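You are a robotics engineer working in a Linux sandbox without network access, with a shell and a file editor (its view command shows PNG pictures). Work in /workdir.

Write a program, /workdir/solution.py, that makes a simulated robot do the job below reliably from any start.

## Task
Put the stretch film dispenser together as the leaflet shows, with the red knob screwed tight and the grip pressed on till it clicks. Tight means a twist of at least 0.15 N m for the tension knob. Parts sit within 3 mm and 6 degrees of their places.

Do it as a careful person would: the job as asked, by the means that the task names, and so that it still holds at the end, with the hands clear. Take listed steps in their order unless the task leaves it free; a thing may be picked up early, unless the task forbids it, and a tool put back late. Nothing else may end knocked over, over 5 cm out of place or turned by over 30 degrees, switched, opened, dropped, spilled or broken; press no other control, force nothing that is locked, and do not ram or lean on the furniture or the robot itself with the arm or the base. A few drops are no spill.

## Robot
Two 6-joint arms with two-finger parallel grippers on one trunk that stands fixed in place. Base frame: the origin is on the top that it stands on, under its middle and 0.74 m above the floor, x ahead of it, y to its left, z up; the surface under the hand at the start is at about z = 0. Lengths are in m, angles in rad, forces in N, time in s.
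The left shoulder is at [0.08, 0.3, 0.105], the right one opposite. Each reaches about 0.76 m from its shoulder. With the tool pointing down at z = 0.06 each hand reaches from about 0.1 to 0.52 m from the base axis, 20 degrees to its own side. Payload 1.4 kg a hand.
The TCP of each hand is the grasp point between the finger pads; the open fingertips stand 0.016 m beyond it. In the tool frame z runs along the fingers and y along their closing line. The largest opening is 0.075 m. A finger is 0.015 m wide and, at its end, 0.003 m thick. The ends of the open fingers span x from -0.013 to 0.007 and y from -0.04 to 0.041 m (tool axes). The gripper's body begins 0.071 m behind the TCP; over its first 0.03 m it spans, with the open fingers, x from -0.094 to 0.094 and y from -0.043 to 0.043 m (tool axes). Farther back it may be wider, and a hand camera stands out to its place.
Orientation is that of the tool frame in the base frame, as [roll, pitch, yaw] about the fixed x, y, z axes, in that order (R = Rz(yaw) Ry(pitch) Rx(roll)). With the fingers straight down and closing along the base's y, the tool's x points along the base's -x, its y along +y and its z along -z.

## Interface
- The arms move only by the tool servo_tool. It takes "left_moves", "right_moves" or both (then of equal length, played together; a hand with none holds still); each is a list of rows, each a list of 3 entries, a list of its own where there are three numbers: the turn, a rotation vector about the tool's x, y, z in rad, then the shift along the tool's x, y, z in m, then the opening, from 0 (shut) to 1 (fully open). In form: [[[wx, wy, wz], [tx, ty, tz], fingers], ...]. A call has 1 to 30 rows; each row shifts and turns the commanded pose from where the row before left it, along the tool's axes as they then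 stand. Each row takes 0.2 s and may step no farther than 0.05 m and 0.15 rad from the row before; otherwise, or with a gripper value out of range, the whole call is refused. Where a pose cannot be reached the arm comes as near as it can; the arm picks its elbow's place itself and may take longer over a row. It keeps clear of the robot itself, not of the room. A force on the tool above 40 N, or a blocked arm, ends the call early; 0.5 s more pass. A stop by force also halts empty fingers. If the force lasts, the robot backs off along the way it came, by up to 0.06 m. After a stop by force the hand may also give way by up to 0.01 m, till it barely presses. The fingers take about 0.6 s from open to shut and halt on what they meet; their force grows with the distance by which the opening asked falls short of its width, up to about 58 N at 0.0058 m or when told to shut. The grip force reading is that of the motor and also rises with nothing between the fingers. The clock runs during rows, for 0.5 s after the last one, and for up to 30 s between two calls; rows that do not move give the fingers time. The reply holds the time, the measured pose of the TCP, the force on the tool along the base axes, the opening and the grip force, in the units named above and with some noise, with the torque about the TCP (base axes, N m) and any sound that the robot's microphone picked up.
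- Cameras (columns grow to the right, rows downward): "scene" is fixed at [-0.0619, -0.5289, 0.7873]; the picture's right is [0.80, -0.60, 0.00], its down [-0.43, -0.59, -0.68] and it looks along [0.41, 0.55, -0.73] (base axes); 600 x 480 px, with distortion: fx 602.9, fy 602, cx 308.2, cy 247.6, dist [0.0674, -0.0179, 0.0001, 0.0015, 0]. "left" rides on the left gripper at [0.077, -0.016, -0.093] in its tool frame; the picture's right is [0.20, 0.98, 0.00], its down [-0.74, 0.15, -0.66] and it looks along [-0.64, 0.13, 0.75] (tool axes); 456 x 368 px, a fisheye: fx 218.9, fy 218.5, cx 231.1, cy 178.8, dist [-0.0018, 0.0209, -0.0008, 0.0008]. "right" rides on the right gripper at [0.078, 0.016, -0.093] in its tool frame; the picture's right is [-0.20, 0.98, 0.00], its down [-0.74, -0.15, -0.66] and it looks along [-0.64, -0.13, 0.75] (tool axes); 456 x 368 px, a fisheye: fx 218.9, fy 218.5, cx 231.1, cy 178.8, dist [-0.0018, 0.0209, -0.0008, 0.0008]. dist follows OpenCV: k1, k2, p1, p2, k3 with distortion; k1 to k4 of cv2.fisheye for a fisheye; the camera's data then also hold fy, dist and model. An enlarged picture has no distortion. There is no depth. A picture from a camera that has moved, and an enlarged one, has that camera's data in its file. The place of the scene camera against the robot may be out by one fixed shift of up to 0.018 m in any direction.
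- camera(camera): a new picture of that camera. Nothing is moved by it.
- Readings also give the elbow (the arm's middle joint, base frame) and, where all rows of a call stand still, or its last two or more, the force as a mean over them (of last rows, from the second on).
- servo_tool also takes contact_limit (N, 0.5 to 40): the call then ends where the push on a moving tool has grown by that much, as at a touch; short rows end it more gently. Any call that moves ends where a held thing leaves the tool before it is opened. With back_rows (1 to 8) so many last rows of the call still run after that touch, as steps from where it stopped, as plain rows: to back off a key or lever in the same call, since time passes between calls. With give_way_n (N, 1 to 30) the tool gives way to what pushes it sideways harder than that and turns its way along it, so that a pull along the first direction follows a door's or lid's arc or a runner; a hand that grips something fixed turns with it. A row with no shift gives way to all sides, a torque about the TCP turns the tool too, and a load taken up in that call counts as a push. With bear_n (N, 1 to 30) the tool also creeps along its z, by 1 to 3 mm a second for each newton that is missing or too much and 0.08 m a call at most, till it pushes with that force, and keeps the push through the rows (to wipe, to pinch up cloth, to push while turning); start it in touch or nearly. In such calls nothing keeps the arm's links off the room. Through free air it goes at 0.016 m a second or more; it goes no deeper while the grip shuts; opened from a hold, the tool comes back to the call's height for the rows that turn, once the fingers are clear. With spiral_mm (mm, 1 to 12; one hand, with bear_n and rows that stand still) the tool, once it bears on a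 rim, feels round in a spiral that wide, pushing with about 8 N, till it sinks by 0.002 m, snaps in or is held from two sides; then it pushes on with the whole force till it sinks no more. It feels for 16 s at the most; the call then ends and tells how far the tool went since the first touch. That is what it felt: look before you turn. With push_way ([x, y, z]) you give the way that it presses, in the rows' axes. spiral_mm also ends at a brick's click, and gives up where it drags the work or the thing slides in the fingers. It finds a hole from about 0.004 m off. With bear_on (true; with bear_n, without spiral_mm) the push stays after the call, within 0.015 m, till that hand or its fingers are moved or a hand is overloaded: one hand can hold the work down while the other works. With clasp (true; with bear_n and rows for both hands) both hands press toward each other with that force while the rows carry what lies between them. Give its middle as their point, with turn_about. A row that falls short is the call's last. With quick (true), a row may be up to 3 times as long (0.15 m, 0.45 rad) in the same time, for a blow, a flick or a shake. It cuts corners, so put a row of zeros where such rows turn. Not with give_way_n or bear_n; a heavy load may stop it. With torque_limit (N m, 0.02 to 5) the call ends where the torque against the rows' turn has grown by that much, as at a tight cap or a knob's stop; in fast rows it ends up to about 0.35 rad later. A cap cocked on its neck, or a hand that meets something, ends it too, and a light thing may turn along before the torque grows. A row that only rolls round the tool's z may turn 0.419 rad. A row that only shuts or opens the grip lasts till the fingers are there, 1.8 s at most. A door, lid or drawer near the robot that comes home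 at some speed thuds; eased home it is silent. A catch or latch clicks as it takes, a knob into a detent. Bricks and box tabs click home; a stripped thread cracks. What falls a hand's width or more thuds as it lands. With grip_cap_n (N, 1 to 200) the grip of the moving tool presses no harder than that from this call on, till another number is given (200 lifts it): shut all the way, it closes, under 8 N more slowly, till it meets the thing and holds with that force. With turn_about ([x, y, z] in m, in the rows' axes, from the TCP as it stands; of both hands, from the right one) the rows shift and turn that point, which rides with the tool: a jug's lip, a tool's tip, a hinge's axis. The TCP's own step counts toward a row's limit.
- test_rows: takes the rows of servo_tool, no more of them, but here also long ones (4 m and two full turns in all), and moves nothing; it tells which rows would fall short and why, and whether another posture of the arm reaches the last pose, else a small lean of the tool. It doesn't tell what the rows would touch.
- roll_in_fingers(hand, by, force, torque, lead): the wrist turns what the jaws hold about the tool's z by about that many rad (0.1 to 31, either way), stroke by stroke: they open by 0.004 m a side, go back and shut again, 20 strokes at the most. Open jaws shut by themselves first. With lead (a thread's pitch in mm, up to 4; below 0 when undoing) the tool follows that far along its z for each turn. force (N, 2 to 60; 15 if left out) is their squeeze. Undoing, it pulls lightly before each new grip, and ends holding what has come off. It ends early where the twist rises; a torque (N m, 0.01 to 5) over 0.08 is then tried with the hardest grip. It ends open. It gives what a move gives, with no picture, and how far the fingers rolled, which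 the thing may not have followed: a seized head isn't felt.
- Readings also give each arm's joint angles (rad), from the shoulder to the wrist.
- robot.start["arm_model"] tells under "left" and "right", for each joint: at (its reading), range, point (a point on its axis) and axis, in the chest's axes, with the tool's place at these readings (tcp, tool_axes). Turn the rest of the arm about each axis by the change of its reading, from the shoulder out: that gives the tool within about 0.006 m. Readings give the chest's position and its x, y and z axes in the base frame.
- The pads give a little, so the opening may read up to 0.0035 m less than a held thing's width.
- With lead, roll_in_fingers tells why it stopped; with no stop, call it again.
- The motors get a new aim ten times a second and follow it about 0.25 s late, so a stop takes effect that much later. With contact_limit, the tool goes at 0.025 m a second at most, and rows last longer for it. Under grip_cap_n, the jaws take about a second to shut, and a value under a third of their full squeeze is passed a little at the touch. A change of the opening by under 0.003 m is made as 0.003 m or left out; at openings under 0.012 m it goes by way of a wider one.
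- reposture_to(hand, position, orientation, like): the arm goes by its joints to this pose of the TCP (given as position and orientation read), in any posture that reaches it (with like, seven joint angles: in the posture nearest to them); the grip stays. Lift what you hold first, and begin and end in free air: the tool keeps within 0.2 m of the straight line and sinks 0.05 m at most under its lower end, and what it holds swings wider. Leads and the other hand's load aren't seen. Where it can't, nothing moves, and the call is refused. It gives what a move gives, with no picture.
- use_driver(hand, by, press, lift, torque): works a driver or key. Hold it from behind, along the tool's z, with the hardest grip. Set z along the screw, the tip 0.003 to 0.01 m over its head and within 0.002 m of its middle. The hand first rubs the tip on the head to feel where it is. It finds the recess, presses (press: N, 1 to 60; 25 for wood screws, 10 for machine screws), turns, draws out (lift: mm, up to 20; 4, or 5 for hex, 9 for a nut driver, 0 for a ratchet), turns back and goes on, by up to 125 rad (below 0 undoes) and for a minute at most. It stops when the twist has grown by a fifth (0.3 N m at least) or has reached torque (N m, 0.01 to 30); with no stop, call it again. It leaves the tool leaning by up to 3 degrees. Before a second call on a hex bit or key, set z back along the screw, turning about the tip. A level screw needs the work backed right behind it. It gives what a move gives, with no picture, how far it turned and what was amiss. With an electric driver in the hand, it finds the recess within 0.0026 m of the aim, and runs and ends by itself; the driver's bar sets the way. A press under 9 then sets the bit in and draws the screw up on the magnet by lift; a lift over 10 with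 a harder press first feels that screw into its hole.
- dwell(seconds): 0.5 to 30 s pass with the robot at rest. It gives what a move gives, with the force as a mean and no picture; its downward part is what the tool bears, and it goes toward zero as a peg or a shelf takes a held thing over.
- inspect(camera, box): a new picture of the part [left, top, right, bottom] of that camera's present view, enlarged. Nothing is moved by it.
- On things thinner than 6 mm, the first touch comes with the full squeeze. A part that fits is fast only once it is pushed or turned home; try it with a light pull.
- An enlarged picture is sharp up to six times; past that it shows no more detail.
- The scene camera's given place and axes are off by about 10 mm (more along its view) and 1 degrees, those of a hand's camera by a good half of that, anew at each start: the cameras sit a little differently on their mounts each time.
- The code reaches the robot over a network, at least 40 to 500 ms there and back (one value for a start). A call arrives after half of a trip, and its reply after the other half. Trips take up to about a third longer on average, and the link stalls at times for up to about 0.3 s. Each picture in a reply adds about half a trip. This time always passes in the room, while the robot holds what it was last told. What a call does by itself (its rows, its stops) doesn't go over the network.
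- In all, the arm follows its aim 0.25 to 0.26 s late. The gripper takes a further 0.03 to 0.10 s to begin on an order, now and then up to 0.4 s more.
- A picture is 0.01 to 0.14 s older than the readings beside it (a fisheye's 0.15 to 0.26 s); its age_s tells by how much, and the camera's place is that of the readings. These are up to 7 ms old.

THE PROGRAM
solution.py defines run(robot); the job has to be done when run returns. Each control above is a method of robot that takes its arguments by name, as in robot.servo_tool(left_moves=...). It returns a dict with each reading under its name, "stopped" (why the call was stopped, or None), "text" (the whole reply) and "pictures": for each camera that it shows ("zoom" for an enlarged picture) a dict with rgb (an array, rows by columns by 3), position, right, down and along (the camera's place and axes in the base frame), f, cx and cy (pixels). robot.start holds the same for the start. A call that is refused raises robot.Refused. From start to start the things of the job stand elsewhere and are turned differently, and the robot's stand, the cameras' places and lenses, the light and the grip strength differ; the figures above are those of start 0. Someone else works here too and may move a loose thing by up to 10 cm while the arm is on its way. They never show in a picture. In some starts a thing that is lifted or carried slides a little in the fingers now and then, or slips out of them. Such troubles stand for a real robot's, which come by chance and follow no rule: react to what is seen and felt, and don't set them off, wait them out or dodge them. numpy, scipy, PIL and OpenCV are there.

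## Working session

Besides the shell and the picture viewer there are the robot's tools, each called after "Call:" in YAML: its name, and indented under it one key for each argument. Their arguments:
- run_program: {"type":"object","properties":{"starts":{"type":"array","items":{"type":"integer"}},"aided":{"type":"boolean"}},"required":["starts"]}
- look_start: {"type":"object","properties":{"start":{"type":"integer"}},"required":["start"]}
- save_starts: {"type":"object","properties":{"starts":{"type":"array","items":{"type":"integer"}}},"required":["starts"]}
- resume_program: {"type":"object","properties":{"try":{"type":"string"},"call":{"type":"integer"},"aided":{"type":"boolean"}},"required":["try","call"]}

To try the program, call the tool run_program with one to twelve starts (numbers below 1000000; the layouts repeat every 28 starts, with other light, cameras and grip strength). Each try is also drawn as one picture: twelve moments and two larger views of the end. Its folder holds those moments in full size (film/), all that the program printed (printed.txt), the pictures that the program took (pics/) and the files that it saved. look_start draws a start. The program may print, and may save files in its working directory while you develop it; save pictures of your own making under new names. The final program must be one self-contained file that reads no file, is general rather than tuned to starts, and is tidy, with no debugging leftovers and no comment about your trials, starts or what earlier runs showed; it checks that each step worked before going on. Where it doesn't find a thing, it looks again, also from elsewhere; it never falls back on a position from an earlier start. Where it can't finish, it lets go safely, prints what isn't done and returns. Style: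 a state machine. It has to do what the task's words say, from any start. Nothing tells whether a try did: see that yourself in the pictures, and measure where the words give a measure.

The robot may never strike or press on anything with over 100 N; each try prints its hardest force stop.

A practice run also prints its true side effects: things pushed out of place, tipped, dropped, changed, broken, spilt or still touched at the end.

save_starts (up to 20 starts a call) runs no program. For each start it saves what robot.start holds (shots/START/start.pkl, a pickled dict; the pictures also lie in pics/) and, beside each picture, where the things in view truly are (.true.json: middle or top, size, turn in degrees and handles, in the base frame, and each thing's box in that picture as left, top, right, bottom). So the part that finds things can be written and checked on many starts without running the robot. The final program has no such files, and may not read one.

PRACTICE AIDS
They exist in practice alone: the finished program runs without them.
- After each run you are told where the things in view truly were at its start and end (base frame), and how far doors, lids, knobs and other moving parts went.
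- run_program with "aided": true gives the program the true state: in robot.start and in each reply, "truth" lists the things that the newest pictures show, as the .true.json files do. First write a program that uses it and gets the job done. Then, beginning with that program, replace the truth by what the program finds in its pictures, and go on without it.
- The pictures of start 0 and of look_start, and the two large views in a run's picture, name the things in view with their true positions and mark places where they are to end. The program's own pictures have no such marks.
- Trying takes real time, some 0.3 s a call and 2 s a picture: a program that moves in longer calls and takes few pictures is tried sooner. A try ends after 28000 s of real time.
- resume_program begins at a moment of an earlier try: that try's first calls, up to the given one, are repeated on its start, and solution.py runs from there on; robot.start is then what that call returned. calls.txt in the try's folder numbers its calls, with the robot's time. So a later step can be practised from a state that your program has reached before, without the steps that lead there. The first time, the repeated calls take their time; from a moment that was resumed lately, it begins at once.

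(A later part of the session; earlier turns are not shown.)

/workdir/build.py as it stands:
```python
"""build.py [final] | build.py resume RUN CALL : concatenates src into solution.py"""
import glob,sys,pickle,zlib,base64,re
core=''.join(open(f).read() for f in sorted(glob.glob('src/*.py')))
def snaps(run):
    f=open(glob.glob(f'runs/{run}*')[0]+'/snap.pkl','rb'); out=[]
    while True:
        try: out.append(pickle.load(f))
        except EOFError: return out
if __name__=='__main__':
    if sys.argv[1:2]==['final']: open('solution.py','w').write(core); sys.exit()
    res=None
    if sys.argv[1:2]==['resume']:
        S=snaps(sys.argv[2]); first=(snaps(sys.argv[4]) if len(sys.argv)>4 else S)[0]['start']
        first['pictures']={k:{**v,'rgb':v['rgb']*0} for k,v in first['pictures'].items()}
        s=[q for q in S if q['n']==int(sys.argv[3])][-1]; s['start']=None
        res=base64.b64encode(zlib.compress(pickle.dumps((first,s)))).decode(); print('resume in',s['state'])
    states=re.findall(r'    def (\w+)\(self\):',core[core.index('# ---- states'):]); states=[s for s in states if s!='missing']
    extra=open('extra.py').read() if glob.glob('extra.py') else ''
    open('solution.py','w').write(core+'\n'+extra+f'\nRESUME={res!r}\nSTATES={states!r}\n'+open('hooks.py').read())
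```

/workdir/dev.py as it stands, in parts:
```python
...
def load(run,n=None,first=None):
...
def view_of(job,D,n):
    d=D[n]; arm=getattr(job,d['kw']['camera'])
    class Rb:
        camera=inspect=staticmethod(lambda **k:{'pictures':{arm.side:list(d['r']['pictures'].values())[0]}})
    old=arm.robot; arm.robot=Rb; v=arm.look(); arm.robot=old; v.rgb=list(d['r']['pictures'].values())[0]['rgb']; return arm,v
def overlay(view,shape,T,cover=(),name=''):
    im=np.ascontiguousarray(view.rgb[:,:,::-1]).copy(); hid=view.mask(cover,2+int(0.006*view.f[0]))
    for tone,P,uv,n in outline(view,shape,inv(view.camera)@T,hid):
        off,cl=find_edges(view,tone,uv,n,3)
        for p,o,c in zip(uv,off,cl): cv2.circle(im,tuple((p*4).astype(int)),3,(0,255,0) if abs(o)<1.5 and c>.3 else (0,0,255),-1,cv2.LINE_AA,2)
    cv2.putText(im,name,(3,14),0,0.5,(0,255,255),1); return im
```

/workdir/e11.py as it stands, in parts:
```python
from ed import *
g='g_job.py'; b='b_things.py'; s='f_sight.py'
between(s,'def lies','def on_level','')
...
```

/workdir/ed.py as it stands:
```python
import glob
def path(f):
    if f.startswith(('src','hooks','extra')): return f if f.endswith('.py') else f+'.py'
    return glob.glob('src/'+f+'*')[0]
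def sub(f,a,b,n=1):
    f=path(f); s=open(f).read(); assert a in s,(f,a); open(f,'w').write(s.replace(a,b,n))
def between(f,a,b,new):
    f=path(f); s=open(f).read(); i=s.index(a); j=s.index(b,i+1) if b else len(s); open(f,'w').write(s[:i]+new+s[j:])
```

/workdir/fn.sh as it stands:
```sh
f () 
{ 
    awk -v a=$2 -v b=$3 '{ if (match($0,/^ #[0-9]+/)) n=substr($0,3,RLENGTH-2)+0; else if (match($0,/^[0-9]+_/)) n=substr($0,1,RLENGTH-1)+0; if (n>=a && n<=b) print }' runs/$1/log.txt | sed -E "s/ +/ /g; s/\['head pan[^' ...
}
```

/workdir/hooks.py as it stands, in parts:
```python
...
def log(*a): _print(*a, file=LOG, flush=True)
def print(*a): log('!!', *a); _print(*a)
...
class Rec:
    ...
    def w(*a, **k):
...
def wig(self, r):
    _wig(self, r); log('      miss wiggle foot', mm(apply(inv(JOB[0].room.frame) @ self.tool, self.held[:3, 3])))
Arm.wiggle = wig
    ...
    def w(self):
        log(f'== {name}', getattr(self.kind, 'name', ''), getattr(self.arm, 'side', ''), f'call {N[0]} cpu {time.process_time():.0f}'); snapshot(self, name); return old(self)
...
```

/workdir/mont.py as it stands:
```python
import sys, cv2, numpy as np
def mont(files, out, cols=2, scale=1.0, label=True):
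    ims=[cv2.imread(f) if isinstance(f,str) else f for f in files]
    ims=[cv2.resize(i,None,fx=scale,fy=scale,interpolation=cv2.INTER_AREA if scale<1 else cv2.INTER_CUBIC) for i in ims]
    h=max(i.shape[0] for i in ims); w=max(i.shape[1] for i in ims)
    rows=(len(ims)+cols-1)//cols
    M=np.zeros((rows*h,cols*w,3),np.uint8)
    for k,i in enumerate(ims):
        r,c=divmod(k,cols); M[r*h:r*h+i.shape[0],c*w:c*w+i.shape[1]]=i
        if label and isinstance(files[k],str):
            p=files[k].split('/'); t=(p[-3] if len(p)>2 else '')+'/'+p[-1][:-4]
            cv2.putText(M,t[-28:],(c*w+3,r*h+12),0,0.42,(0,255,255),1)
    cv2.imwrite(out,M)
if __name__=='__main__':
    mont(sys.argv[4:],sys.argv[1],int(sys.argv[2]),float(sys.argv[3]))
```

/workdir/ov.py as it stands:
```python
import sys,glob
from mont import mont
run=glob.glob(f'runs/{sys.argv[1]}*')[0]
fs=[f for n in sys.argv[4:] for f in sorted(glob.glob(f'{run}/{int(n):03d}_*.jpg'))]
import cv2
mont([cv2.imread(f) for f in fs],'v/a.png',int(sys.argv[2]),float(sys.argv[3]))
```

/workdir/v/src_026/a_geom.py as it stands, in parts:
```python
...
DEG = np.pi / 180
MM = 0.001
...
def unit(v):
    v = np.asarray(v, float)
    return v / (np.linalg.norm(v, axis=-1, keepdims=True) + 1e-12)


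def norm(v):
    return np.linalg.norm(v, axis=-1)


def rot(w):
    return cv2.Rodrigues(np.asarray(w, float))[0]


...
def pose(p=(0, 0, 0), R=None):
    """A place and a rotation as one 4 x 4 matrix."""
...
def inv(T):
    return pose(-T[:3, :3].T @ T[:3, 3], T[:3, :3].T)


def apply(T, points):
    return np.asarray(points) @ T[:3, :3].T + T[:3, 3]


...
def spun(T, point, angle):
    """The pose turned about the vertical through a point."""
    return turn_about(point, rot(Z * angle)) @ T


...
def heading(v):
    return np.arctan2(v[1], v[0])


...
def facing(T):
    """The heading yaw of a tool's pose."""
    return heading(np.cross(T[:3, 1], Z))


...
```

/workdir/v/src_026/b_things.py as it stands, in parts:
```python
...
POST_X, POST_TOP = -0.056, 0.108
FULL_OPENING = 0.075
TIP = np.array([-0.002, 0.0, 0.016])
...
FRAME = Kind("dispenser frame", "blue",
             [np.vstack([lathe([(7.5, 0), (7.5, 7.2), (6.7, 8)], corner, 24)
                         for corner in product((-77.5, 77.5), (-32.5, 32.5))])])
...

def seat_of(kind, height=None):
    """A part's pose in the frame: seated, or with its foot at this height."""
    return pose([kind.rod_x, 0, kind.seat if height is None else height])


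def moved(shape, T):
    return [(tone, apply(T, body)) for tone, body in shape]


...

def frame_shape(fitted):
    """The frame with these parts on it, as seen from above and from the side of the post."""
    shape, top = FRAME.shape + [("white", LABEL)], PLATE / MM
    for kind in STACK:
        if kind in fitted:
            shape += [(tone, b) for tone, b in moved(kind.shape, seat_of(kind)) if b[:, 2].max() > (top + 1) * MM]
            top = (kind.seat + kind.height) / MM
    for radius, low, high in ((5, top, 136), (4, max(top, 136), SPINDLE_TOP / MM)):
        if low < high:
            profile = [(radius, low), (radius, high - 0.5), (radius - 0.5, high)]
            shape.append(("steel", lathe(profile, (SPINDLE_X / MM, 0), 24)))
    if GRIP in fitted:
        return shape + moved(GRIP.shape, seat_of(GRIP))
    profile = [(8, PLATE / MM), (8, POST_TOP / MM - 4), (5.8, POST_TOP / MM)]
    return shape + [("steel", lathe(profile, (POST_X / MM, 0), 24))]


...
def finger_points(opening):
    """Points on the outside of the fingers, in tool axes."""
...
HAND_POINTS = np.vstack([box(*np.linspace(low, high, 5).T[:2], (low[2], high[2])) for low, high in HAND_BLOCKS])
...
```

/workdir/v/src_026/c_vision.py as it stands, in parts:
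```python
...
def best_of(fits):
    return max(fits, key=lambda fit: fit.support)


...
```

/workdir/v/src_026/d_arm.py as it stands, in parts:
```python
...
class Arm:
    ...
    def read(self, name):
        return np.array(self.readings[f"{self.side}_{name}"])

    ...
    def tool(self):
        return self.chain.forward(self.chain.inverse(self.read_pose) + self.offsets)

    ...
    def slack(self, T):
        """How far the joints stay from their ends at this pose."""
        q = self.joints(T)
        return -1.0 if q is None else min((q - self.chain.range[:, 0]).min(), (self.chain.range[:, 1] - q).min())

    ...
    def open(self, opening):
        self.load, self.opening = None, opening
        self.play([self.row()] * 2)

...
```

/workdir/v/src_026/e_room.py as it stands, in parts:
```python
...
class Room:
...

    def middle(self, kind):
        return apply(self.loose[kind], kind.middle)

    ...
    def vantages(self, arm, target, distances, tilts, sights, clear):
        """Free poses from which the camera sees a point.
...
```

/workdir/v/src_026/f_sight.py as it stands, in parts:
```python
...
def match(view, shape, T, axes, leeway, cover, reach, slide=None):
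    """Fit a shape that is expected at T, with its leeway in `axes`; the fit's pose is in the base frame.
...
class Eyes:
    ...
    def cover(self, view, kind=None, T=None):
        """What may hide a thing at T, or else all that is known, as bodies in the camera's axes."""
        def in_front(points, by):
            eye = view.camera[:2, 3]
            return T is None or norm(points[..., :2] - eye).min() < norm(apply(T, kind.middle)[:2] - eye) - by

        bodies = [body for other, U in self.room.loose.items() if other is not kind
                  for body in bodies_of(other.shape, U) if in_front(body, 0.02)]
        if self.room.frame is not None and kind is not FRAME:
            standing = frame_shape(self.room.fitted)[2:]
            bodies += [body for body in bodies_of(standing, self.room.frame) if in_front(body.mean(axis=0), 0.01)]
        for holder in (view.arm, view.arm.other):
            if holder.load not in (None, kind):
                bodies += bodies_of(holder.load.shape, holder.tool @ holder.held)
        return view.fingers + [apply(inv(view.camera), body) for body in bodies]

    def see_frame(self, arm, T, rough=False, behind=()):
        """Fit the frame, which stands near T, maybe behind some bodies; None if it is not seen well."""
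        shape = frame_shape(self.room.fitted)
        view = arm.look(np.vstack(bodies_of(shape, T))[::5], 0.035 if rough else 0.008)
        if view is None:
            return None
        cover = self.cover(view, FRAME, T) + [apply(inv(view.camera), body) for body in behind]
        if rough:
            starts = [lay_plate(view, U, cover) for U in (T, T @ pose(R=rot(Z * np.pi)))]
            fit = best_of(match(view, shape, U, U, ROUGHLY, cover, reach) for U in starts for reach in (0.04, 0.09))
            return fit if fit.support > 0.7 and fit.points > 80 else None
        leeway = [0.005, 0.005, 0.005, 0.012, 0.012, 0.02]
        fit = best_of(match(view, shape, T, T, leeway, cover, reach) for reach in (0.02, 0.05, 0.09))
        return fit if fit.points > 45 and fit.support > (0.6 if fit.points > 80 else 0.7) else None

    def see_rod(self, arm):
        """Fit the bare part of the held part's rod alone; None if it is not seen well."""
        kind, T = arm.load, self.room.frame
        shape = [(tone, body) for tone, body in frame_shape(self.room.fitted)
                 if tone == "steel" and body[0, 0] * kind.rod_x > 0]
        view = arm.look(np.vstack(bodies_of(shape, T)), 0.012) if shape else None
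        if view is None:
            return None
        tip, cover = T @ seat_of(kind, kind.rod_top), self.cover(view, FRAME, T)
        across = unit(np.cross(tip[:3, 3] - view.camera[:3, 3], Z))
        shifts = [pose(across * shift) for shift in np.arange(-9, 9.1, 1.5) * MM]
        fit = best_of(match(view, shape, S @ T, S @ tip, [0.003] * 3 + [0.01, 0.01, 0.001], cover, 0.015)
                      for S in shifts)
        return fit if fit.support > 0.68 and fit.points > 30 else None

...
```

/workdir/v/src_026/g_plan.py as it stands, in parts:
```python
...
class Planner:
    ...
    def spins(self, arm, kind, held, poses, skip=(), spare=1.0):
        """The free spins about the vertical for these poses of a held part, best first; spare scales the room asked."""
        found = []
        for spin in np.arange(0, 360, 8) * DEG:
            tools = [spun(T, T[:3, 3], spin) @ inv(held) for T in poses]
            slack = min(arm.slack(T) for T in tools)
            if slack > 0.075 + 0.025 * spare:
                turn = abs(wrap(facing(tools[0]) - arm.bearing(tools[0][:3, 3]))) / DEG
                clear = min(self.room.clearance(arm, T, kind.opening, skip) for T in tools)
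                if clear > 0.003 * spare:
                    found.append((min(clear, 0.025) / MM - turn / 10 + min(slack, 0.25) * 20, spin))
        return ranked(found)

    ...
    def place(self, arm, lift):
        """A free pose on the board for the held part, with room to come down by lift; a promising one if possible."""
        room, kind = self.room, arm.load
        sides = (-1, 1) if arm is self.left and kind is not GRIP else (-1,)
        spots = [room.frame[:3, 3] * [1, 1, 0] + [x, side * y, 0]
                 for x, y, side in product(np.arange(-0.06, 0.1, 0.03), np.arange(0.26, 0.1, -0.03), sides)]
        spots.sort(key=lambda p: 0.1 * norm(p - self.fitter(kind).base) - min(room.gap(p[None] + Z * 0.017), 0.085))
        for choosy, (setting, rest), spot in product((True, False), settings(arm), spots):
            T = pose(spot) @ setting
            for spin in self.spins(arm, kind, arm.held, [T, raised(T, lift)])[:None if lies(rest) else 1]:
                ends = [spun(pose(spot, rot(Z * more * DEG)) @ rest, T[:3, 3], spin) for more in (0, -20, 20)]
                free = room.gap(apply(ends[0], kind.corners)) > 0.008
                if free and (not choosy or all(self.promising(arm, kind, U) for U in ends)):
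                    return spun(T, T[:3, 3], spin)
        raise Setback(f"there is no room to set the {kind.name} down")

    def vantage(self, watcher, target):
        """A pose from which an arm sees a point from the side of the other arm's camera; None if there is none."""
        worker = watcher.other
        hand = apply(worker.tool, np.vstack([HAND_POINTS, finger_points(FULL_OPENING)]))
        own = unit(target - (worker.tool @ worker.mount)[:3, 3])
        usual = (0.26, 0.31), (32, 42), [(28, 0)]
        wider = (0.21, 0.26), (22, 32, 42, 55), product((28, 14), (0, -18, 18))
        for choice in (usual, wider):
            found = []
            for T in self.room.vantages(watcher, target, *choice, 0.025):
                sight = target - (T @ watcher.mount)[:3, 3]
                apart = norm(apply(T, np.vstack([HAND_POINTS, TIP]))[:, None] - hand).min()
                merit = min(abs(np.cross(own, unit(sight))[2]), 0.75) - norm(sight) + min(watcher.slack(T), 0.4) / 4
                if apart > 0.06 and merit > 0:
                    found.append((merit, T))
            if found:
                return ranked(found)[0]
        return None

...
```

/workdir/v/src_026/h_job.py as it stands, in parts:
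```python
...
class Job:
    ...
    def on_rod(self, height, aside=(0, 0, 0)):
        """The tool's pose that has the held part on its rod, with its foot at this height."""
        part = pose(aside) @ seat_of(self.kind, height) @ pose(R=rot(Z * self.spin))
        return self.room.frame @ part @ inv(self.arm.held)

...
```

View /workdir/v/a.png

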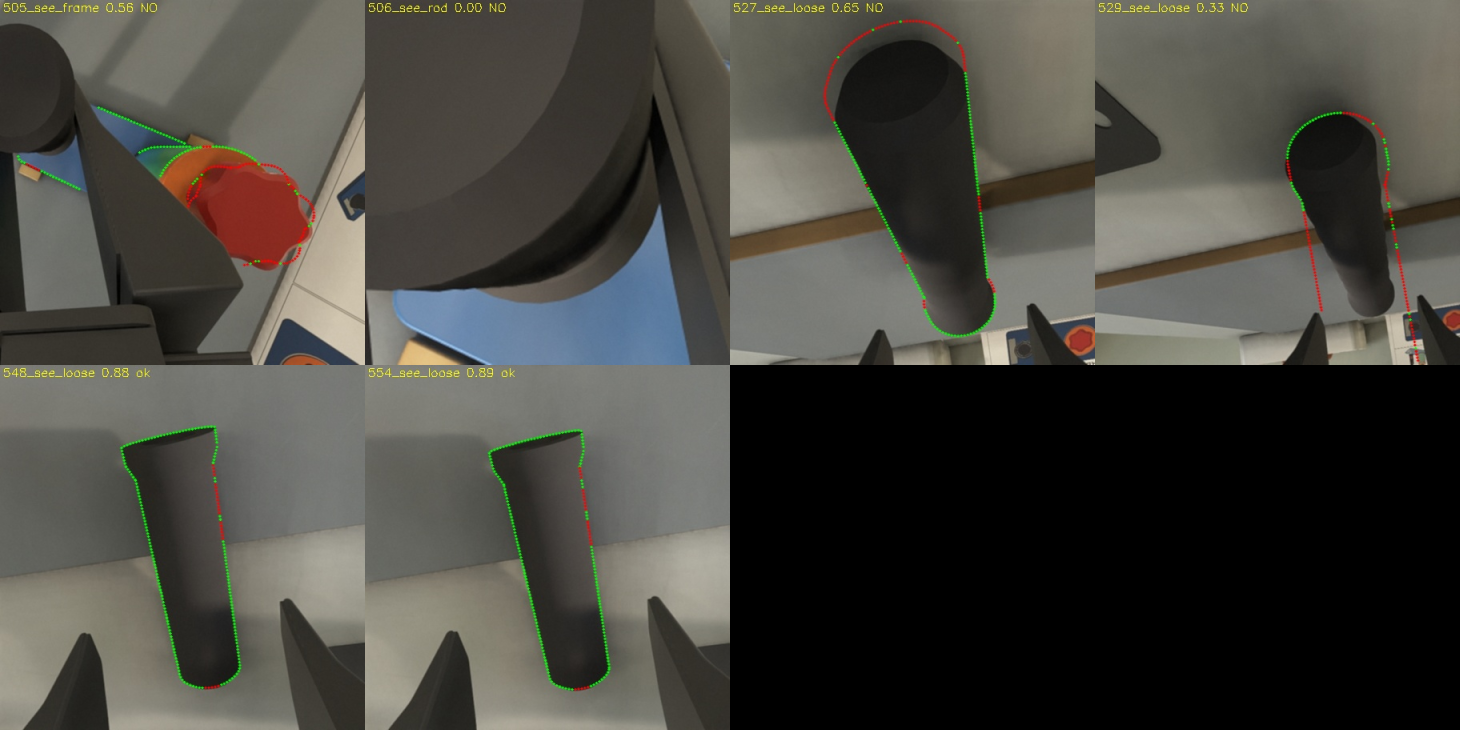

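```bash
cd /workdir && cat dev.py | head -60; python3 - <<'E'
import pickle,glob,re
D=pickle.load(open('runs/028_start71/dump.pkl','rb'))
for d in D:
    if d['n'] in (551,563): print(d['r']['text'][:420].replace('\n',' | '))
for d in sorted(glob.glob('runs/02[78]*')):
    L=open(d+'/log.txt').read()
    s=L[L.rindex('== thread rubber'):]
    print(d[-7:], 'watch' if 'travel<watch' in s else 'NOWATCH', re.findall(r'see_frame (\w+ [\d.]+) n\d+ right',s)[:3], re.findall(r'see_from_side (\w+ [\w.]+)',s)[:3])
E
```

```text
import pickle,glob,time
from build import core,snaps
exec(core)
np.set_printoptions(precision=1,suppress=True,linewidth=170)
from mont import mont
def load(run,n=None,first=None):
    S=snaps(run); D=pickle.load(open(glob.glob(f'runs/{run}*')[0]+'/dump.pkl','rb'))
    class R: start=(snaps(first) if first else S)[0]['start']; Refused=KeyError
    job=Job(R); s=[q for q in S if n is None or q['n']<=n][-1]; K={q.name:q for q in PARTS}; K[None]=None
    for a,d in zip(job.arms,s['arms']): vars(a).update(d); a.load=K[d['load']]
    vars(job.room).update(s['room']); job.room.loose={K[q]:v for q,v in s['room']['loose'].items()}; job.room.fitted=[K[q] for q in s['room']['fitted']]
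    vars(job).update(s['job']); job.kind=K[s['kind']]; job.arm=s['arm'] and getattr(job,s['arm']); job.plan.picks=s.get('picks',0); job.eyes.thorough=s.get('thorough',False)
    for d in D:
        if (n is None or d['n']<=n) and 'left_position' in d['r']: job.left.readings.update(d['r'])
    return job,{d['n']:d for d in D}
def view_of(job,D,n):
    d=D[n]; arm=getattr(job,d['kw']['camera'])
    class Rb:
        camera=inspect=staticmethod(lambda **k:{'pictures':{arm.side:list(d['r']['pictures'].values())[0]}})
    old=arm.robot; arm.robot=Rb; v=arm.look(); arm.robot=old; v.rgb=list(d['r']['pictures'].values())[0]['rgb']; return arm,v
def overlay(view,shape,T,cover=(),name=''):
    im=np.ascontiguousarray(view.rgb[:,:,::-1]).copy(); hid=view.mask(cover,2+int(0.006*view.f[0]))
    for tone,P,uv,n in outline(view,shape,inv(view.camera)@T,hid):
        off,cl=find_edges(view,tone,uv,n,3)
        for p,o,c in zip(uv,off,cl): cv2.circle(im,tuple((p*4).astype(int)),3,(0,255,0) if abs(o)<1.5 and c>.3 else (0,0,255),-1,cv2.LINE_AA,2)
    cv2.putText(im,name,(3,14),0,0.5,(0,255,255),1); return im
clock: 1032.6 | left_position: [0.2885, 0.3892, 0.263] | left_orientation: [-3.105, 0.517, -2.75] | left_wrist_force: [1.1, -0.2, 0.7] | left_ft_torque: [0.0, 0.03, 0.02] | left_grip_width: 0.0745 | left_grasp_force: 0.1 | left_joint angles: [-0.398, -0.264, 0.0, 1.515, 1.374, 1.531, -0.007] | left_elbow: [0.0152, 0.281, 0.36] | right_position: [0.1523, -0.1481, 0.0442] | right_orientation: [3.103, -0.37, 0.071] | right_wrist_force: [-0.7
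clock: 1054.9 | left_position: [0.2884, 0.3893, 0.2629] | left_orientation: [-3.105, 0.517, -2.749] | left_wrist_force: [0.2, -0.7, -0.3] | left_ft_torque: [0.03, -0.01, 0.01] | left_grip_width: 0.0745 | left_grasp_force: 0.0 | left_joint angles: [-0.4, -0.264, 0.0, 1.517, 1.374, 1.531, -0.007] | left_elbow: [0.0152, 0.281, 0.36] | right_position: [0.1522, -0.1482, 0.0608] | right_orientation: [3.094, -0.539, 0.084] | right_wrist_force: [
start59 watch ['ok 0.66'] ['ok 0.75']
start60 watch ['ok 0.79'] ['ok 0.78']
start61 watch ['ok 0.63'] ['ok 0.70']
start62 watch ['ok 0.69'] ['ok 1.00']
start63 watch ['ok 0.75'] ['ok 0.75']
start65 watch ['ok 0.65'] ['ok 0.78']
start66 watch ['NO 0.50'] ['ok 0.63']
start69 watch ['ok 0.78'] ['ok 0.88']
start70 watch ['ok 0.69', 'ok 0.72'] ['ok 0.73', 'ok 0.72']
start67 watch ['ok 0.76'] ['ok 0.66']
start68 watch ['NO 0.40'] ['ok 0.99']
start71 watch ['ok 0.74', 'ok 0.72'] ['ok 0.70', 'ok 0.74']
start72 watch ['ok 0.71'] ['ok 0.66']
start73 watch ['ok 0.73'] ['ok 0.99']
start74 watch ['ok 0.81'] ['ok 0.87']
start75 watch ['ok 0.70'] ['ok 0.88']
start84 watch ['NO 0.40', 'ok 0.69'] ['ok 0.80', 'ok 0.74']
start85 watch ['ok 0.66'] ['ok 0.98']
start86 watch ['ok 0.65', 'ok 0.69', 'ok 0.71'] ['ok 0.74', 'ok 0.77', 'ok 0.76']
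start87 watch ['ok 0.76'] ['ok 0.76']
start88 watch ['ok 0.75'] ['ok 0.78']
```

```bash
cd /workdir && cat > t32.py <<'E'
from dev import *
job,D=load('028_start71',500)
print(D[551]['r']['text'][-330:].replace('\n',' | '), D[551]['r']['stopped'])
L,R=job.left,job.right
target=apply(job.room.frame,[POST_X,0,POST_TOP+.015])
L.opening=FULL_OPENING
own=unit(target-(R.tool@R.mount)[:3,3]); print('own',own*100,'R',R.tool[:3,3]*1e3,np.degrees(facing(R.tool)))
hand=apply(R.tool,np.vstack([HAND_POINTS,finger_points(FULL_OPENING)]))
for choice in (((0.26,0.31),(32,42),[(28,0)]),((0.21,0.26),(22,32,42,55),list(product((28,14),(0,-18,18))))):
    V=job.room.vantages(L,target,*choice,0.025); out=[]
    for T in V:
        sight=target-(T@L.mount)[:3,3]; apart=norm(apply(T,np.vstack([HAND_POINTS,TIP]))[:,None]-hand).min()
        out.append((round(apart,3),round(abs(np.cross(own,unit(sight))[2]),2),round(norm(sight),2),round(L.slack(T),2)))
    print(len(V),sorted(out,key=lambda q:-q[1])[:8])
for r in ('028_start72','028_start84','027_start66'):
    S=[s for s in snaps(r) if s['state']=='thread'][-1]; job,D=load(r,S['n']+1); R=job.right
    target=apply(job.room.frame,[POST_X,0,POST_TOP+.015]); print(r,unit(target-(R.tool@R.mount)[:3,3])*100,np.degrees(facing(R.tool)))
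E
python3 t32.py; sed -n 1,201p src/c_vision.py | grep -n "def \|None" | head -40
```

```text
[0.0652, -0.381, 0.349] | right hand out of reach, approached as far as the arm can: row 5 (row 5: the arm would meet the robot's body; short by 0.006 m and 0.0 rad) | right joints allow a turn about the tool's z of: [0.0, -0.349] | chest position: [0.0001, 0.0002, 0.105] | chest axes: [[1.0, 0.0, 0.0], [0.0, 1.0, 0.0], [0.0, 0.0, 1.0]] None
own [-10.    4.  -99.4] R [277.2 121.3 219.5] -55.46621918850052
4 [(np.float64(0.114), np.float64(0.05), np.float64(0.26), np.float64(0.16)), (np.float64(0.069), np.float64(0.03), np.float64(0.26), np.float64(0.17)), (np.float64(0.106), np.float64(0.03), np.float64(0.26), np.float64(0.31)), (np.float64(0.098), np.float64(0.0), np.float64(0.26), np.float64(0.2))]
119 [(np.float64(0.081), np.float64(0.11), np.float64(0.21), np.float64(0.17)), (np.float64(0.062), np.float64(0.1), np.float64(0.21), np.float64(0.16)), (np.float64(0.085), np.float64(0.1), np.float64(0.21), np.float64(0.42)), (np.float64(0.043), np.float64(0.09), np.float64(0.21), np.float64(0.23)), (np.float64(0.07), np.float64(0.09), np.float64(0.21), np.float64(0.33)), (np.float64(0.026), np.float64(0.09), np.float64(0.21), np.float64(0.23)), (np.float64(0.063), np.float64(0.09), np.float64(0.21), np.float64(0.3)), (np.float64(0.05), np.float64(0.08), np.float64(0.21), np.float64(0.32))]
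028_start72 [63.1 76.8 11.2] 59.19621338346815
028_start84 [55.2 83.4 -2.8] 66.25465777345646
027_start66 [-18.7  13.1 -97.4] -57.265893824460136
9:    def __init__(self, data):
18:    def project(self, P):
24:            return P[:, :2] * (t / r)[:, None] * self.f + self.centre
31:    def rays(self, uv):
37:    def shows(self, uv, hidden):
47:    def __init__(self, data, arm):
58:    def mask(self, bodies, grow=0):
67:    def strength(self, tone):
76:def hull(uv):
80:def within(polygon, points, margin):
87:def outline(view, shape, T, hidden):
96:        if tone is None or len(a) < 3:
103:        t = ((s - ends[i]) / (ends[i + 1] - ends[i]))[:, None]
116:def find_edges(view, tone, pixels, normals, reach):
120:    grids = [np.float32((pixels + along * a)[:, None] + normals[:, None] * s[:, None]) for a in (-1.5, 0, 1.5)]
136:    near = np.clip(best[:, None] + np.arange(-5, 6), 0, len(s) - 1)
137:    patch = colour[rows[:, None], near]
138:    slope = np.maximum((np.diff(patch, axis=1) * unit(patch[:, -1] - patch[:, 0])[:, None]).sum(axis=2), 0) ** 2
142:def fit_outline(view, shape, expected, leeway, cover, start, reach):
162:            step = np.linalg.solve(J.T @ (J * weight[:, None]) + stiff, J.T @ (weight * off) - stiff @ x)
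168:def best_of(fits):
172:def slide_onto(view, shape, tone, T, cover, reach):
191:def patches(view, tone, hidden):
```

```bash
cd /workdir && ls runs/028_start71/film | head -20; python3 - <<'E'
import cv2
im=cv2.imread('runs/028_start71/film.png'); print(im.shape)
h,w=im.shape[:2]
cv2.imwrite('v/a.png',cv2.resize(im,None,fx=1100/w,fy=1100/w,interpolation=cv2.INTER_AREA))
E
```

```text
00_0s.png
01_41s.png
02_81s.png
03_141s.png
04_205s.png
05_291s.png
06_407s.png
07_559s.png
08_730s.png
09_903s.png
10_1055s.png
11_1170s.png
(1000, 1280, 3)
```

View /workdir/v/a.png

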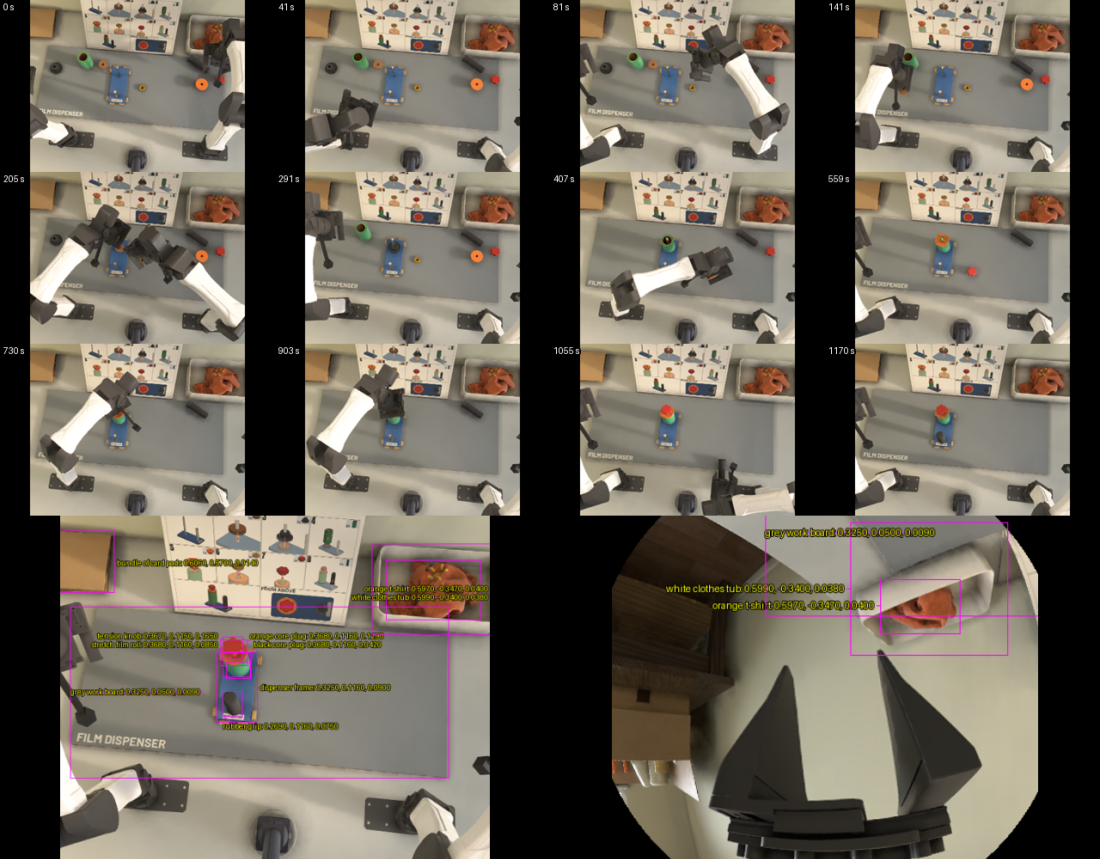

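```bash
cd /workdir && python3 - <<'E'
from ed import *
sub('b_things','''def frame_shape(fitted):
    """The frame with these parts on it, as seen from above and from the side of the post."""''','''def frame_shape(fitted, spin):
    """The frame with these parts on it, turned by spin, as seen from above and from the side of the post."""''')
sub('b_things','''            shape += [(tone, b) for tone, b in moved(kind.shape, seat_of(kind)) if b[:, 2].max() > (top + 1) * MM]
''','''            seated = moved(kind.shape, seat_of(kind, spin=spin))
            shape += [(tone, body) for tone, body in seated if body[:, 2].max() > (top + 1) * MM]
''')
sub('b_things','''def seat_of(kind, height=None):
    """A part's pose in the frame: seated, or with its foot at this height."""
    return pose([kind.rod_x, 0, kind.seat if height is None else height])''','''def seat_of(kind, height=None, spin=0.0):
    """A part's pose in the frame: seated, or with its foot at this height."""
    return pose([kind.rod_x, 0, kind.seat if height is None else height], rot(Z * spin))''')
sub('h_job','''        part = pose(aside) @ seat_of(self.kind, height) @ pose(R=rot(Z * self.spin))
        return self.room.frame @ part @ inv(self.arm.held)''','''        return self.room.frame @ pose(aside) @ seat_of(self.kind, height, self.spin) @ inv(self.arm.held)''')
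sub('e_room','''    def middle(self, kind):''','''    def shape(self):
        """The frame's shape with all that is fitted on it."""
        return frame_shape(self.fitted, 0.0 if self.knob is None else heading((inv(self.frame) @ self.knob)[:3, 0]))

    def middle(self, kind):''')
sub('f_sight','standing = frame_shape(self.room.fitted)[2:]','standing = self.room.shape()[2:]')
sub('f_sight','shape = frame_shape(self.room.fitted)\n','shape = self.room.shape()\n')
sub('f_sight','''        shape = [(tone, body) for tone, body in frame_shape(self.room.fitted)
                 if tone == "steel" and body[0, 0] * kind.rod_x > 0]''','''        shape = [(tone, body) for tone, body in self.room.shape() if tone == "steel" and body[0, 0] * kind.rod_x > 0]''')
sub('g_plan','tools = [spun(T, T[:3, 3], spin) @ inv(held) for T in poses]','tools = [spun(T, apply(T, kind.middle), spin) @ inv(held) for T in poses]')
sub('g_plan','''ends = [spun(pose(spot, rot(Z * more * DEG)) @ rest, T[:3, 3], spin) for more in (0, -20, 20)]''','''ends = [pose(spot, rot(Z * (spin + more * DEG))) @ rest for more in (0, -20, 20)]''')
sub('g_plan','''return spun(T, T[:3, 3], spin)''','''return spun(T, spot, spin)''')
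sub('g_plan','if apart > 0.06 and merit > 0:','if apart > 0.06 and (merit > 0 or choice is wider):')
E
python3 lint.py; cat > t33.py <<'E'
from dev import *
import re
for d in sorted(glob.glob('runs/02[78]*')):
    r=d[5:]; L=open(d+'/log.txt').read(); s=L[L.index('== thread rubber'):]; out=[]
    for n,ok,sup,side in re.findall(r'(\d+)_see_frame (\w+) ([\d.]+) n\d+ (\w+)',s)[:2]:
        job,D=load(r,int(n)); arm,v=view_of(job,D,int(n)); arm.look=lambda *a:v
        f=job.eyes.see_frame(arm,job.room.frame)
        out.append((side,sup,f and round(f.support,2), f and (apply(inv(job.room.frame)@f.pose,[POST_X,0,POST_TOP])-[POST_X,0,POST_TOP])*1e3))
    print(r,*[' '.join(map(str,o)) for o in out],sep=' | ')
E
python3 t33.py
```

```text
1909 lines
027_start59 | right 0.66 0.7 [6.2 2.4 3.9] | left 0.84 0.86 [ 0.  -1.6  1.3]
027_start60 | right 0.79 0.85 [3.4 3.6 3.3] | left 0.85 0.87 [-0.2 -0.1  1.6]
027_start61 | right 0.63 0.74 [3.4 0.8 2.7] | left 0.82 0.83 [ 0. -1.  0.]
027_start62 | right 0.69 0.72 [2.  1.6 3.6] | left 0.81 0.82 [-0.6 -0.4  1.6]
027_start63 | right 0.75 0.75 [1.5 3.3 3.6] | left 0.81 0.82 [-0.1 -0.4  1.6]
027_start65 | right 0.65 0.67 [4.3 6.9 3.5] | left 0.82 0.82 [0.6 0.7 0.7]
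027_start66 | right 0.50 0.73 [-2.7 -1.2 -0.2] | left 0.85 0.87 [-1.3 -1.3  1.5]
027_start69 | right 0.78 0.78 [ 0.6 -1.1  2.4] | left 0.69 0.7 [-1.6  2.2  1.2]
027_start70 | right 0.69 0.76 [2.  2.1 3.9] | left 0.84 0.85 [ 0.6 -0.9  0.1]
028_start67 | right 0.76 0.8 [3.5 3.4 3.3] | left 0.82 0.84 [ 1.2 -0.5  1.3]
028_start68 | right 0.40 None None | left 0.79 0.8 [-0.8 -1.9  0.4]
028_start71 | right 0.56 0.8 [-0.6 -0.1 -0.8] | left 0.64 0.65 [ 0.1  6.  -2.9]
028_start72 | right 0.71 0.75 [0.2 3.3 3.6] | left 0.78 0.81 [-0.4  0.6  2.7]
028_start73 | right 0.73 0.94 [-2.8 -1.3  0.5] | left 0.87 0.87 [-2.2  0.7  0.4]
028_start74 | right 0.81 0.86 [0.3 2.7 2.8] | left 0.82 0.83 [-1.3 -1.5  2.3]
028_start75 | right 0.70 0.72 [-0.1  0.   3.5] | left 0.84 0.86 [ 0.4 -0.1  1.8]
028_start84 | right 0.40 None None | left 0.81 0.83 [ 0.7 -1.  -0.4]
028_start85 | right 0.66 0.91 [-2.5 -0.9  1.6] | left 0.84 0.87 [ 2.5  3.2 -0.2]
028_start86 | right 0.65 0.66 [-0.6 -3.9  3.6] | left 0.82 0.84 [ 1.  -1.  -0.1]
028_start87 | right 0.76 0.8 [6.2 2.8 3.6] | left 0.82 0.86 [ 0.7 -1.8 -0.1]
028_start88 | right 0.75 0.8 [3.  1.9 3.4] | left 0.86 0.88 [-0.3 -0.9  1.6]
```

```bash
cd /workdir && cat > t34.py <<'E'
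from dev import *
import re
ims=[]
for r in ('028_start68','028_start84','027_start65','028_start86'):
    L=open('runs/'+r+'/log.txt').read(); s=L[L.index('== thread rubber'):]
    n,ok,sup,side=re.findall(r'(\d+)_see_frame (\w+) ([\d.]+) n\d+ (\w+)',s)[0]
    job,D=load(r,int(n)); arm,v=view_of(job,D,int(n)); T=job.room.frame; sh=job.room.shape(); cov=job.eyes.cover(v,FRAME,T)
    f=best_of(match(v,sh,T,T,[0.005,0.005,0.005,0.012,0.012,0.02],cov,reach) for reach in (.02,.05,.09))
    im=overlay(v,sh,f.pose,cov,f'{r} {f.support:.2f} n{f.points}'); ims.append(cv2.resize(im,None,fx=370/max(im.shape),fy=370/max(im.shape),interpolation=cv2.INTER_AREA))
    print(r,*[l[:150] for l in s.split('\n') if 'fused' in l or 'wiggle foot' in l or 'from_side' in l][:9],sep='\n')
H=max(i.shape[0] for i in ims); cv2.imwrite('v/a.png',np.hstack([np.pad(i,((0,H-i.shape[0]),(0,4),(0,0))) for i in ims]))
E
python3 t34.py
```

```text
028_start68
471_see_from_side ok 0.99 n75 own [-54.7   0.1 124.5] [0.2 0.2] side [-54.3  -2.4 127.5] [ 0.3 -0.7]
   fused [-53.7  -0.9 127.5] [ 0.4 -0.2] middle [-53.3  -1.1 182.5]
      miss wiggle foot [-58.   -0.   97.9]
      miss wiggle foot [-58.   -0.2  43.7]
028_start84
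493_see_from_side ok 0.80 n128 own [-56.9   6.2 127.4] [-0.5 -0.6] side [-56.8   4.8 123.5] [-0.3 -0.8]
   fused [-57.8   5.6 125.7] [-0.4 -0.6] middle [-58.3   5.  180.7]
499_see_from_side ok 0.74 n131 own [-57.3  -3.  117.7] [0.1 0.2] side [-55.    0.1 117.7] [ 0.4 -0.1]
   fused [-55.4   0.3 118. ] [0.1 0.1] middle [-55.3   0.4 173. ]
      miss wiggle foot [-56.4   0.4  95.9]
      miss wiggle foot [-54.6   6.8  75.4]
027_start65
563_see_from_side ok 0.78 n144 own [-57.9  -3.6 125.2] [-0.2 -0.7] side [-58.6   0.6 124.7] [1.  0.6]
   fused [-56.7  -1.1 124.9] [0.7 0.6] middle [-56.   -0.6 179.9]
      miss wiggle foot [-56.8   2.5 107.7]
      miss wiggle foot [-56.3   2.9 107.9]
      miss wiggle foot [-55.4   1.6 107.4]
      miss wiggle foot [-54.7  -1.5  97.9]
      miss wiggle foot [-54.3   1.9  65.8]
      miss wiggle foot [-54.9   0.6  42.1]
028_start86
470_see_from_side ok 0.74 n121 own [-55.8   5.3 121.8] [-0.  -0.2] side [-54.5   6.6 121.9] [-0.9 -1. ]
   fused [-54.9   6.8 122.2] [-0.6 -1.1] middle [-55.5   5.8 177.1]
476_see_from_side ok 0.77 n127 own [-53.8  -4.1 120.6] [0.3 1. ] side [-52.2  -2.  120.8] [-0.6  0.2]
   fused [-52.5  -2.  121. ] [-0.3  0.2] middle [-52.7  -1.8 176. ]
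482_see_from_side ok 0.76 n124 own [-57.1  -3.6 119.9] [0.7 1.1] side [-55.8  -2.  120. ] [0.3 0.2]
   fused [-56.   -1.9 120.3] [0.3 0.4] middle [-55.8  -1.5 175.3]
      miss wiggle foot [-56.3   0.5  98.1]
      miss wiggle foot [-53.8   5.8  77.5]
```

View /workdir/v/a.png

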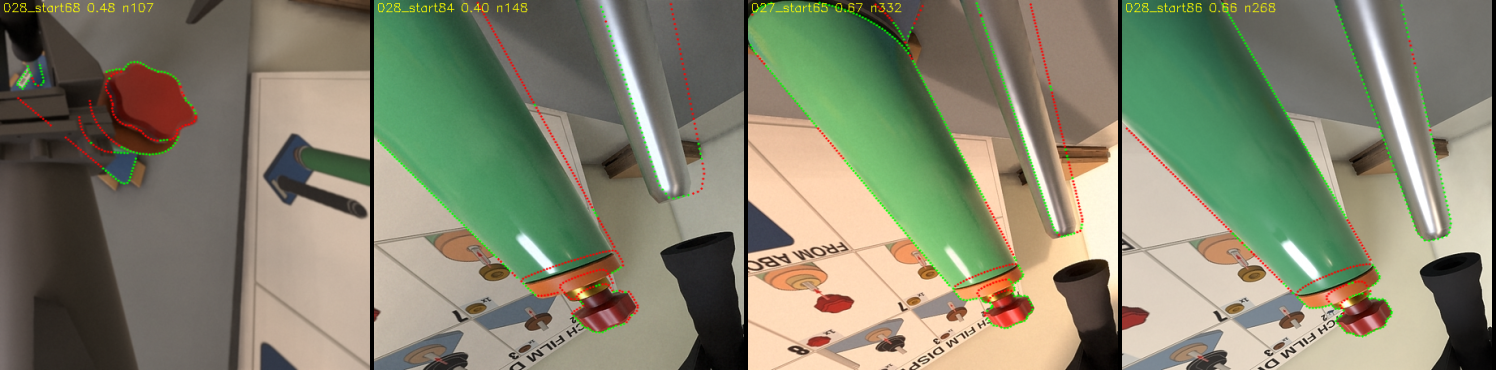

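```bash
cd /workdir && cat > t35.py <<'E'
from dev import *
import re,sys
from multiprocessing import Pool
def one(d):
    r=d[5:]; L=open(d+'/log.txt').read(); s=L[L.index('== thread'):]; out=[]
    for n,ok,sup,side in re.findall(r'(\d+)_see_frame (\w+) ([\d.]+) n\d+ (\w+)',s):
        if float(sup)>0.8: continue
        job,D=load(r,int(n)); arm,v=view_of(job,D,int(n)); T=job.room.frame; sh=job.room.shape(); cov=job.eyes.cover(v,FRAME,T)
        S=[q for q in snaps(r) if q['n']<=int(n)][-1]
        if S['state']!='thread': continue
        lee=[0.005,0.005,0.005,0.012,0.012,0.02]
        f=best_of(match(v,sh,T,T,lee,cov,reach) for reach in (.02,.05,.09))
        across=unit(np.cross(T[:3,3]-v.camera[:3,3],Z))
        g=best_of([f]+[match(v,sh,pose(across*k*MM)@T,pose(across*k*MM)@T,lee,cov,0.025) for k in (-7.5,-5,-2.5,2.5,5,7.5)])
        tip=seat_of(job.kind,job.kind.rod_top)[:3,3]
        out.append((r,n,side,job.kind.name,f.support,g.support,(apply(g.pose,tip)-apply(f.pose,tip))*1e3))
    return out
with Pool(6) as p: R=sum(p.map(one,sorted(glob.glob('runs/02[78]*'))),[])
print(len(R))
for q in R:
    if q[5]-q[4]>0.03 or norm(q[6])>1.5: print(q[0],q[1],q[2],q[3][:6],round(q[4],2),round(q[5],2),q[6])
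E
nproc; time python3 t35.py | head -50
```

```text
2
84
027_start69 444 left rubber 0.7 0.76 [-0.2 -0.1  0.1]
028_start84 490 right rubber 0.4 0.47 [10.3  1.4 -4.8]
real	0m54.350s
user	1m40.958s
sys	0m4.942s
```

```bash
cd /workdir && . ./fn.sh; grep -E "see_loose ok.*rubber" runs/028_start85/log.txt | cut -c1-150 | head -8; f 028_start85 530 556 "miss|XXXX" | cut -c1-150 | head -32; python3 ov.py 028_start85 3 0.7 533 536 537
```

```text
061_see_loose ok 0.66 n97 left rubber grip [ 515.8 -486.6   23.7] shift [26.3 -4.7 -6.8] lean 91 h 174
553_see_loose ok 0.96 n185 right rubber grip [ 510.9 -493.7   11.4] shift [ 18.1 -15.7 -19. ] lean 91 h -180
555_see_loose ok 0.91 n212 right rubber grip [ 504.2 -493.8   12.9] shift [-6.7 -0.1  1.5] lean 92 h 180
557_see_loose ok 0.91 n173 right rubber grip [ 504.7 -493.1   13.1] shift [0.5 0.7 0.2] lean 91 h 180
 #530 875.7s l line<line n4 [366.4 115.5 219.1] F [-1.0, -0.1, -0.8] Tz 0.01 w 0.0595 0.1 
== choose tension knob left call 530 cpu 87
== pick rubber grip left call 530 cpu 87
 #531 880.7s l travel<park n21 [290.3 399.4 267.9] F [1.1, 0.3, 1.3] Tz 0.01 w 0.0595 0.1 
 #532 884.7s r travel<pick n17 [ 448.5 -481.6 109.4] F [-0.3, -0.1, 0.0] Tz 0.0 w 0.0536 0.1 
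533_see_loose NO 0.64 n149 right rubber grip [ 518.3 -495.4 14.2] shift [ 2.5 -8.8 -9.4] lean 91 h 180
 #534 887.6s r line<line n2 [ 448. -481.8 105.1] F [0.0, -0.3, 0.4] Tz -0.02 w 0.0536 0.0 
536_see_loose NO 0.70 n157 right rubber grip [ 467.3 -484.6 31. ] shift [-9.1 0.3 0.6] lean 86 h 180
537_see_loose NO 0.17 n38 right rubber grip [ 406.1 -268.9 31.5] shift [13.7 94.4 1.1] lean 91 h -69
!! Setback: the rubber grip was not seen where it had been
== recover rubber grip right call 537 cpu 92
== choose rubber grip right call 537 cpu 92
== survey rubber grip right call 537 cpu 92
 #538 892.9s l travel<lookouts n6 [328.9 342. 243. ] F [-0.2, -0.3, -1.2] Tz -0.01 w 0.0595 0.1 
540_see_loose NO 0.07 n10 left rubber grip [354.4 129.1 30.6] shift [ 12.4 61.7 -91.4] lean 92 h -95
541_see_loose NO 0.01 n1 left rubber grip [413. 54.6 30.5] shift [31.2 81.9 0.1] lean 93 h 169
542_see_loose NO 0.39 n47 left rubber grip [102. 630.7 36.3] shift [-55.5 124.6 5.8] lean 95 h 9
543_see_loose NO 0.39 n101 left rubber grip [259.8 497.9 27.1] shift [ 89.3 -28.8 -94.9] lean 88 h -177
 #544 902.3s l travel<lookouts n9 [276.8 137.7 244.2] F [1.6, -0.2, 1.7] Tz 0.04 w 0.0595 0.0 
546_see_loose NO 0.06 n12 left rubber grip [288.4 362.8 30.2] shift [-60. -93.2 -0.3] lean 91 h 52
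547_see_loose NO 0.04 n5 left rubber grip [281.4 389.8 122. ] shift [-11. 2.7 -0. ] lean 180 h 165
548_see_loose NO 0.54 n47 left rubber grip [ 606.3 -159.8 46. ] shift [-15.8 50. 15.6] lean 108 h 57
549_see_loose NO 0.50 n51 left rubber grip [ 2.3 -186.9 33.1] shift [-83.2 -1.5 2.6] lean 92 h -2
 #550 913.8s l travel<park n14 [291.7 399.1 269.3] F [0.2, -0.3, 0.8] Tz -0.01 w 0.0595 0.0 
 #551 918.2s r travel<lookouts n19 [ 316.8 -347.2 235.2] F [1.0, -1.0, 1.5] Tz 0.05 w 0.0536 0.1 
553_see_loose ok 0.96 n185 right rubber grip [ 510.9 -493.7 11.4] shift [ 18.1 -15.7 -19. ] lean 91 h -180
== choose rubber grip right call 553 cpu 108
== pick rubber grip right call 553 cpu 108
 #554 923.4s r travel<pick n17 [ 441.7 -495.7 100.1] F [3.1, -0.4, 0.2] Tz -0.02 w 0.0536 0.1 
555_see_loose ok 0.91 n212 right rubber grip [ 504.2 -493.8 12.9] shift [-6.7 -0.1 1.5] lean 92 h 180
 #556 925.3s r line<line n5 [ 437.3 -496.9 56.5] F [1.2, 0.8, 0.0] Tz -0.07 w 0.0536 0.1 
```

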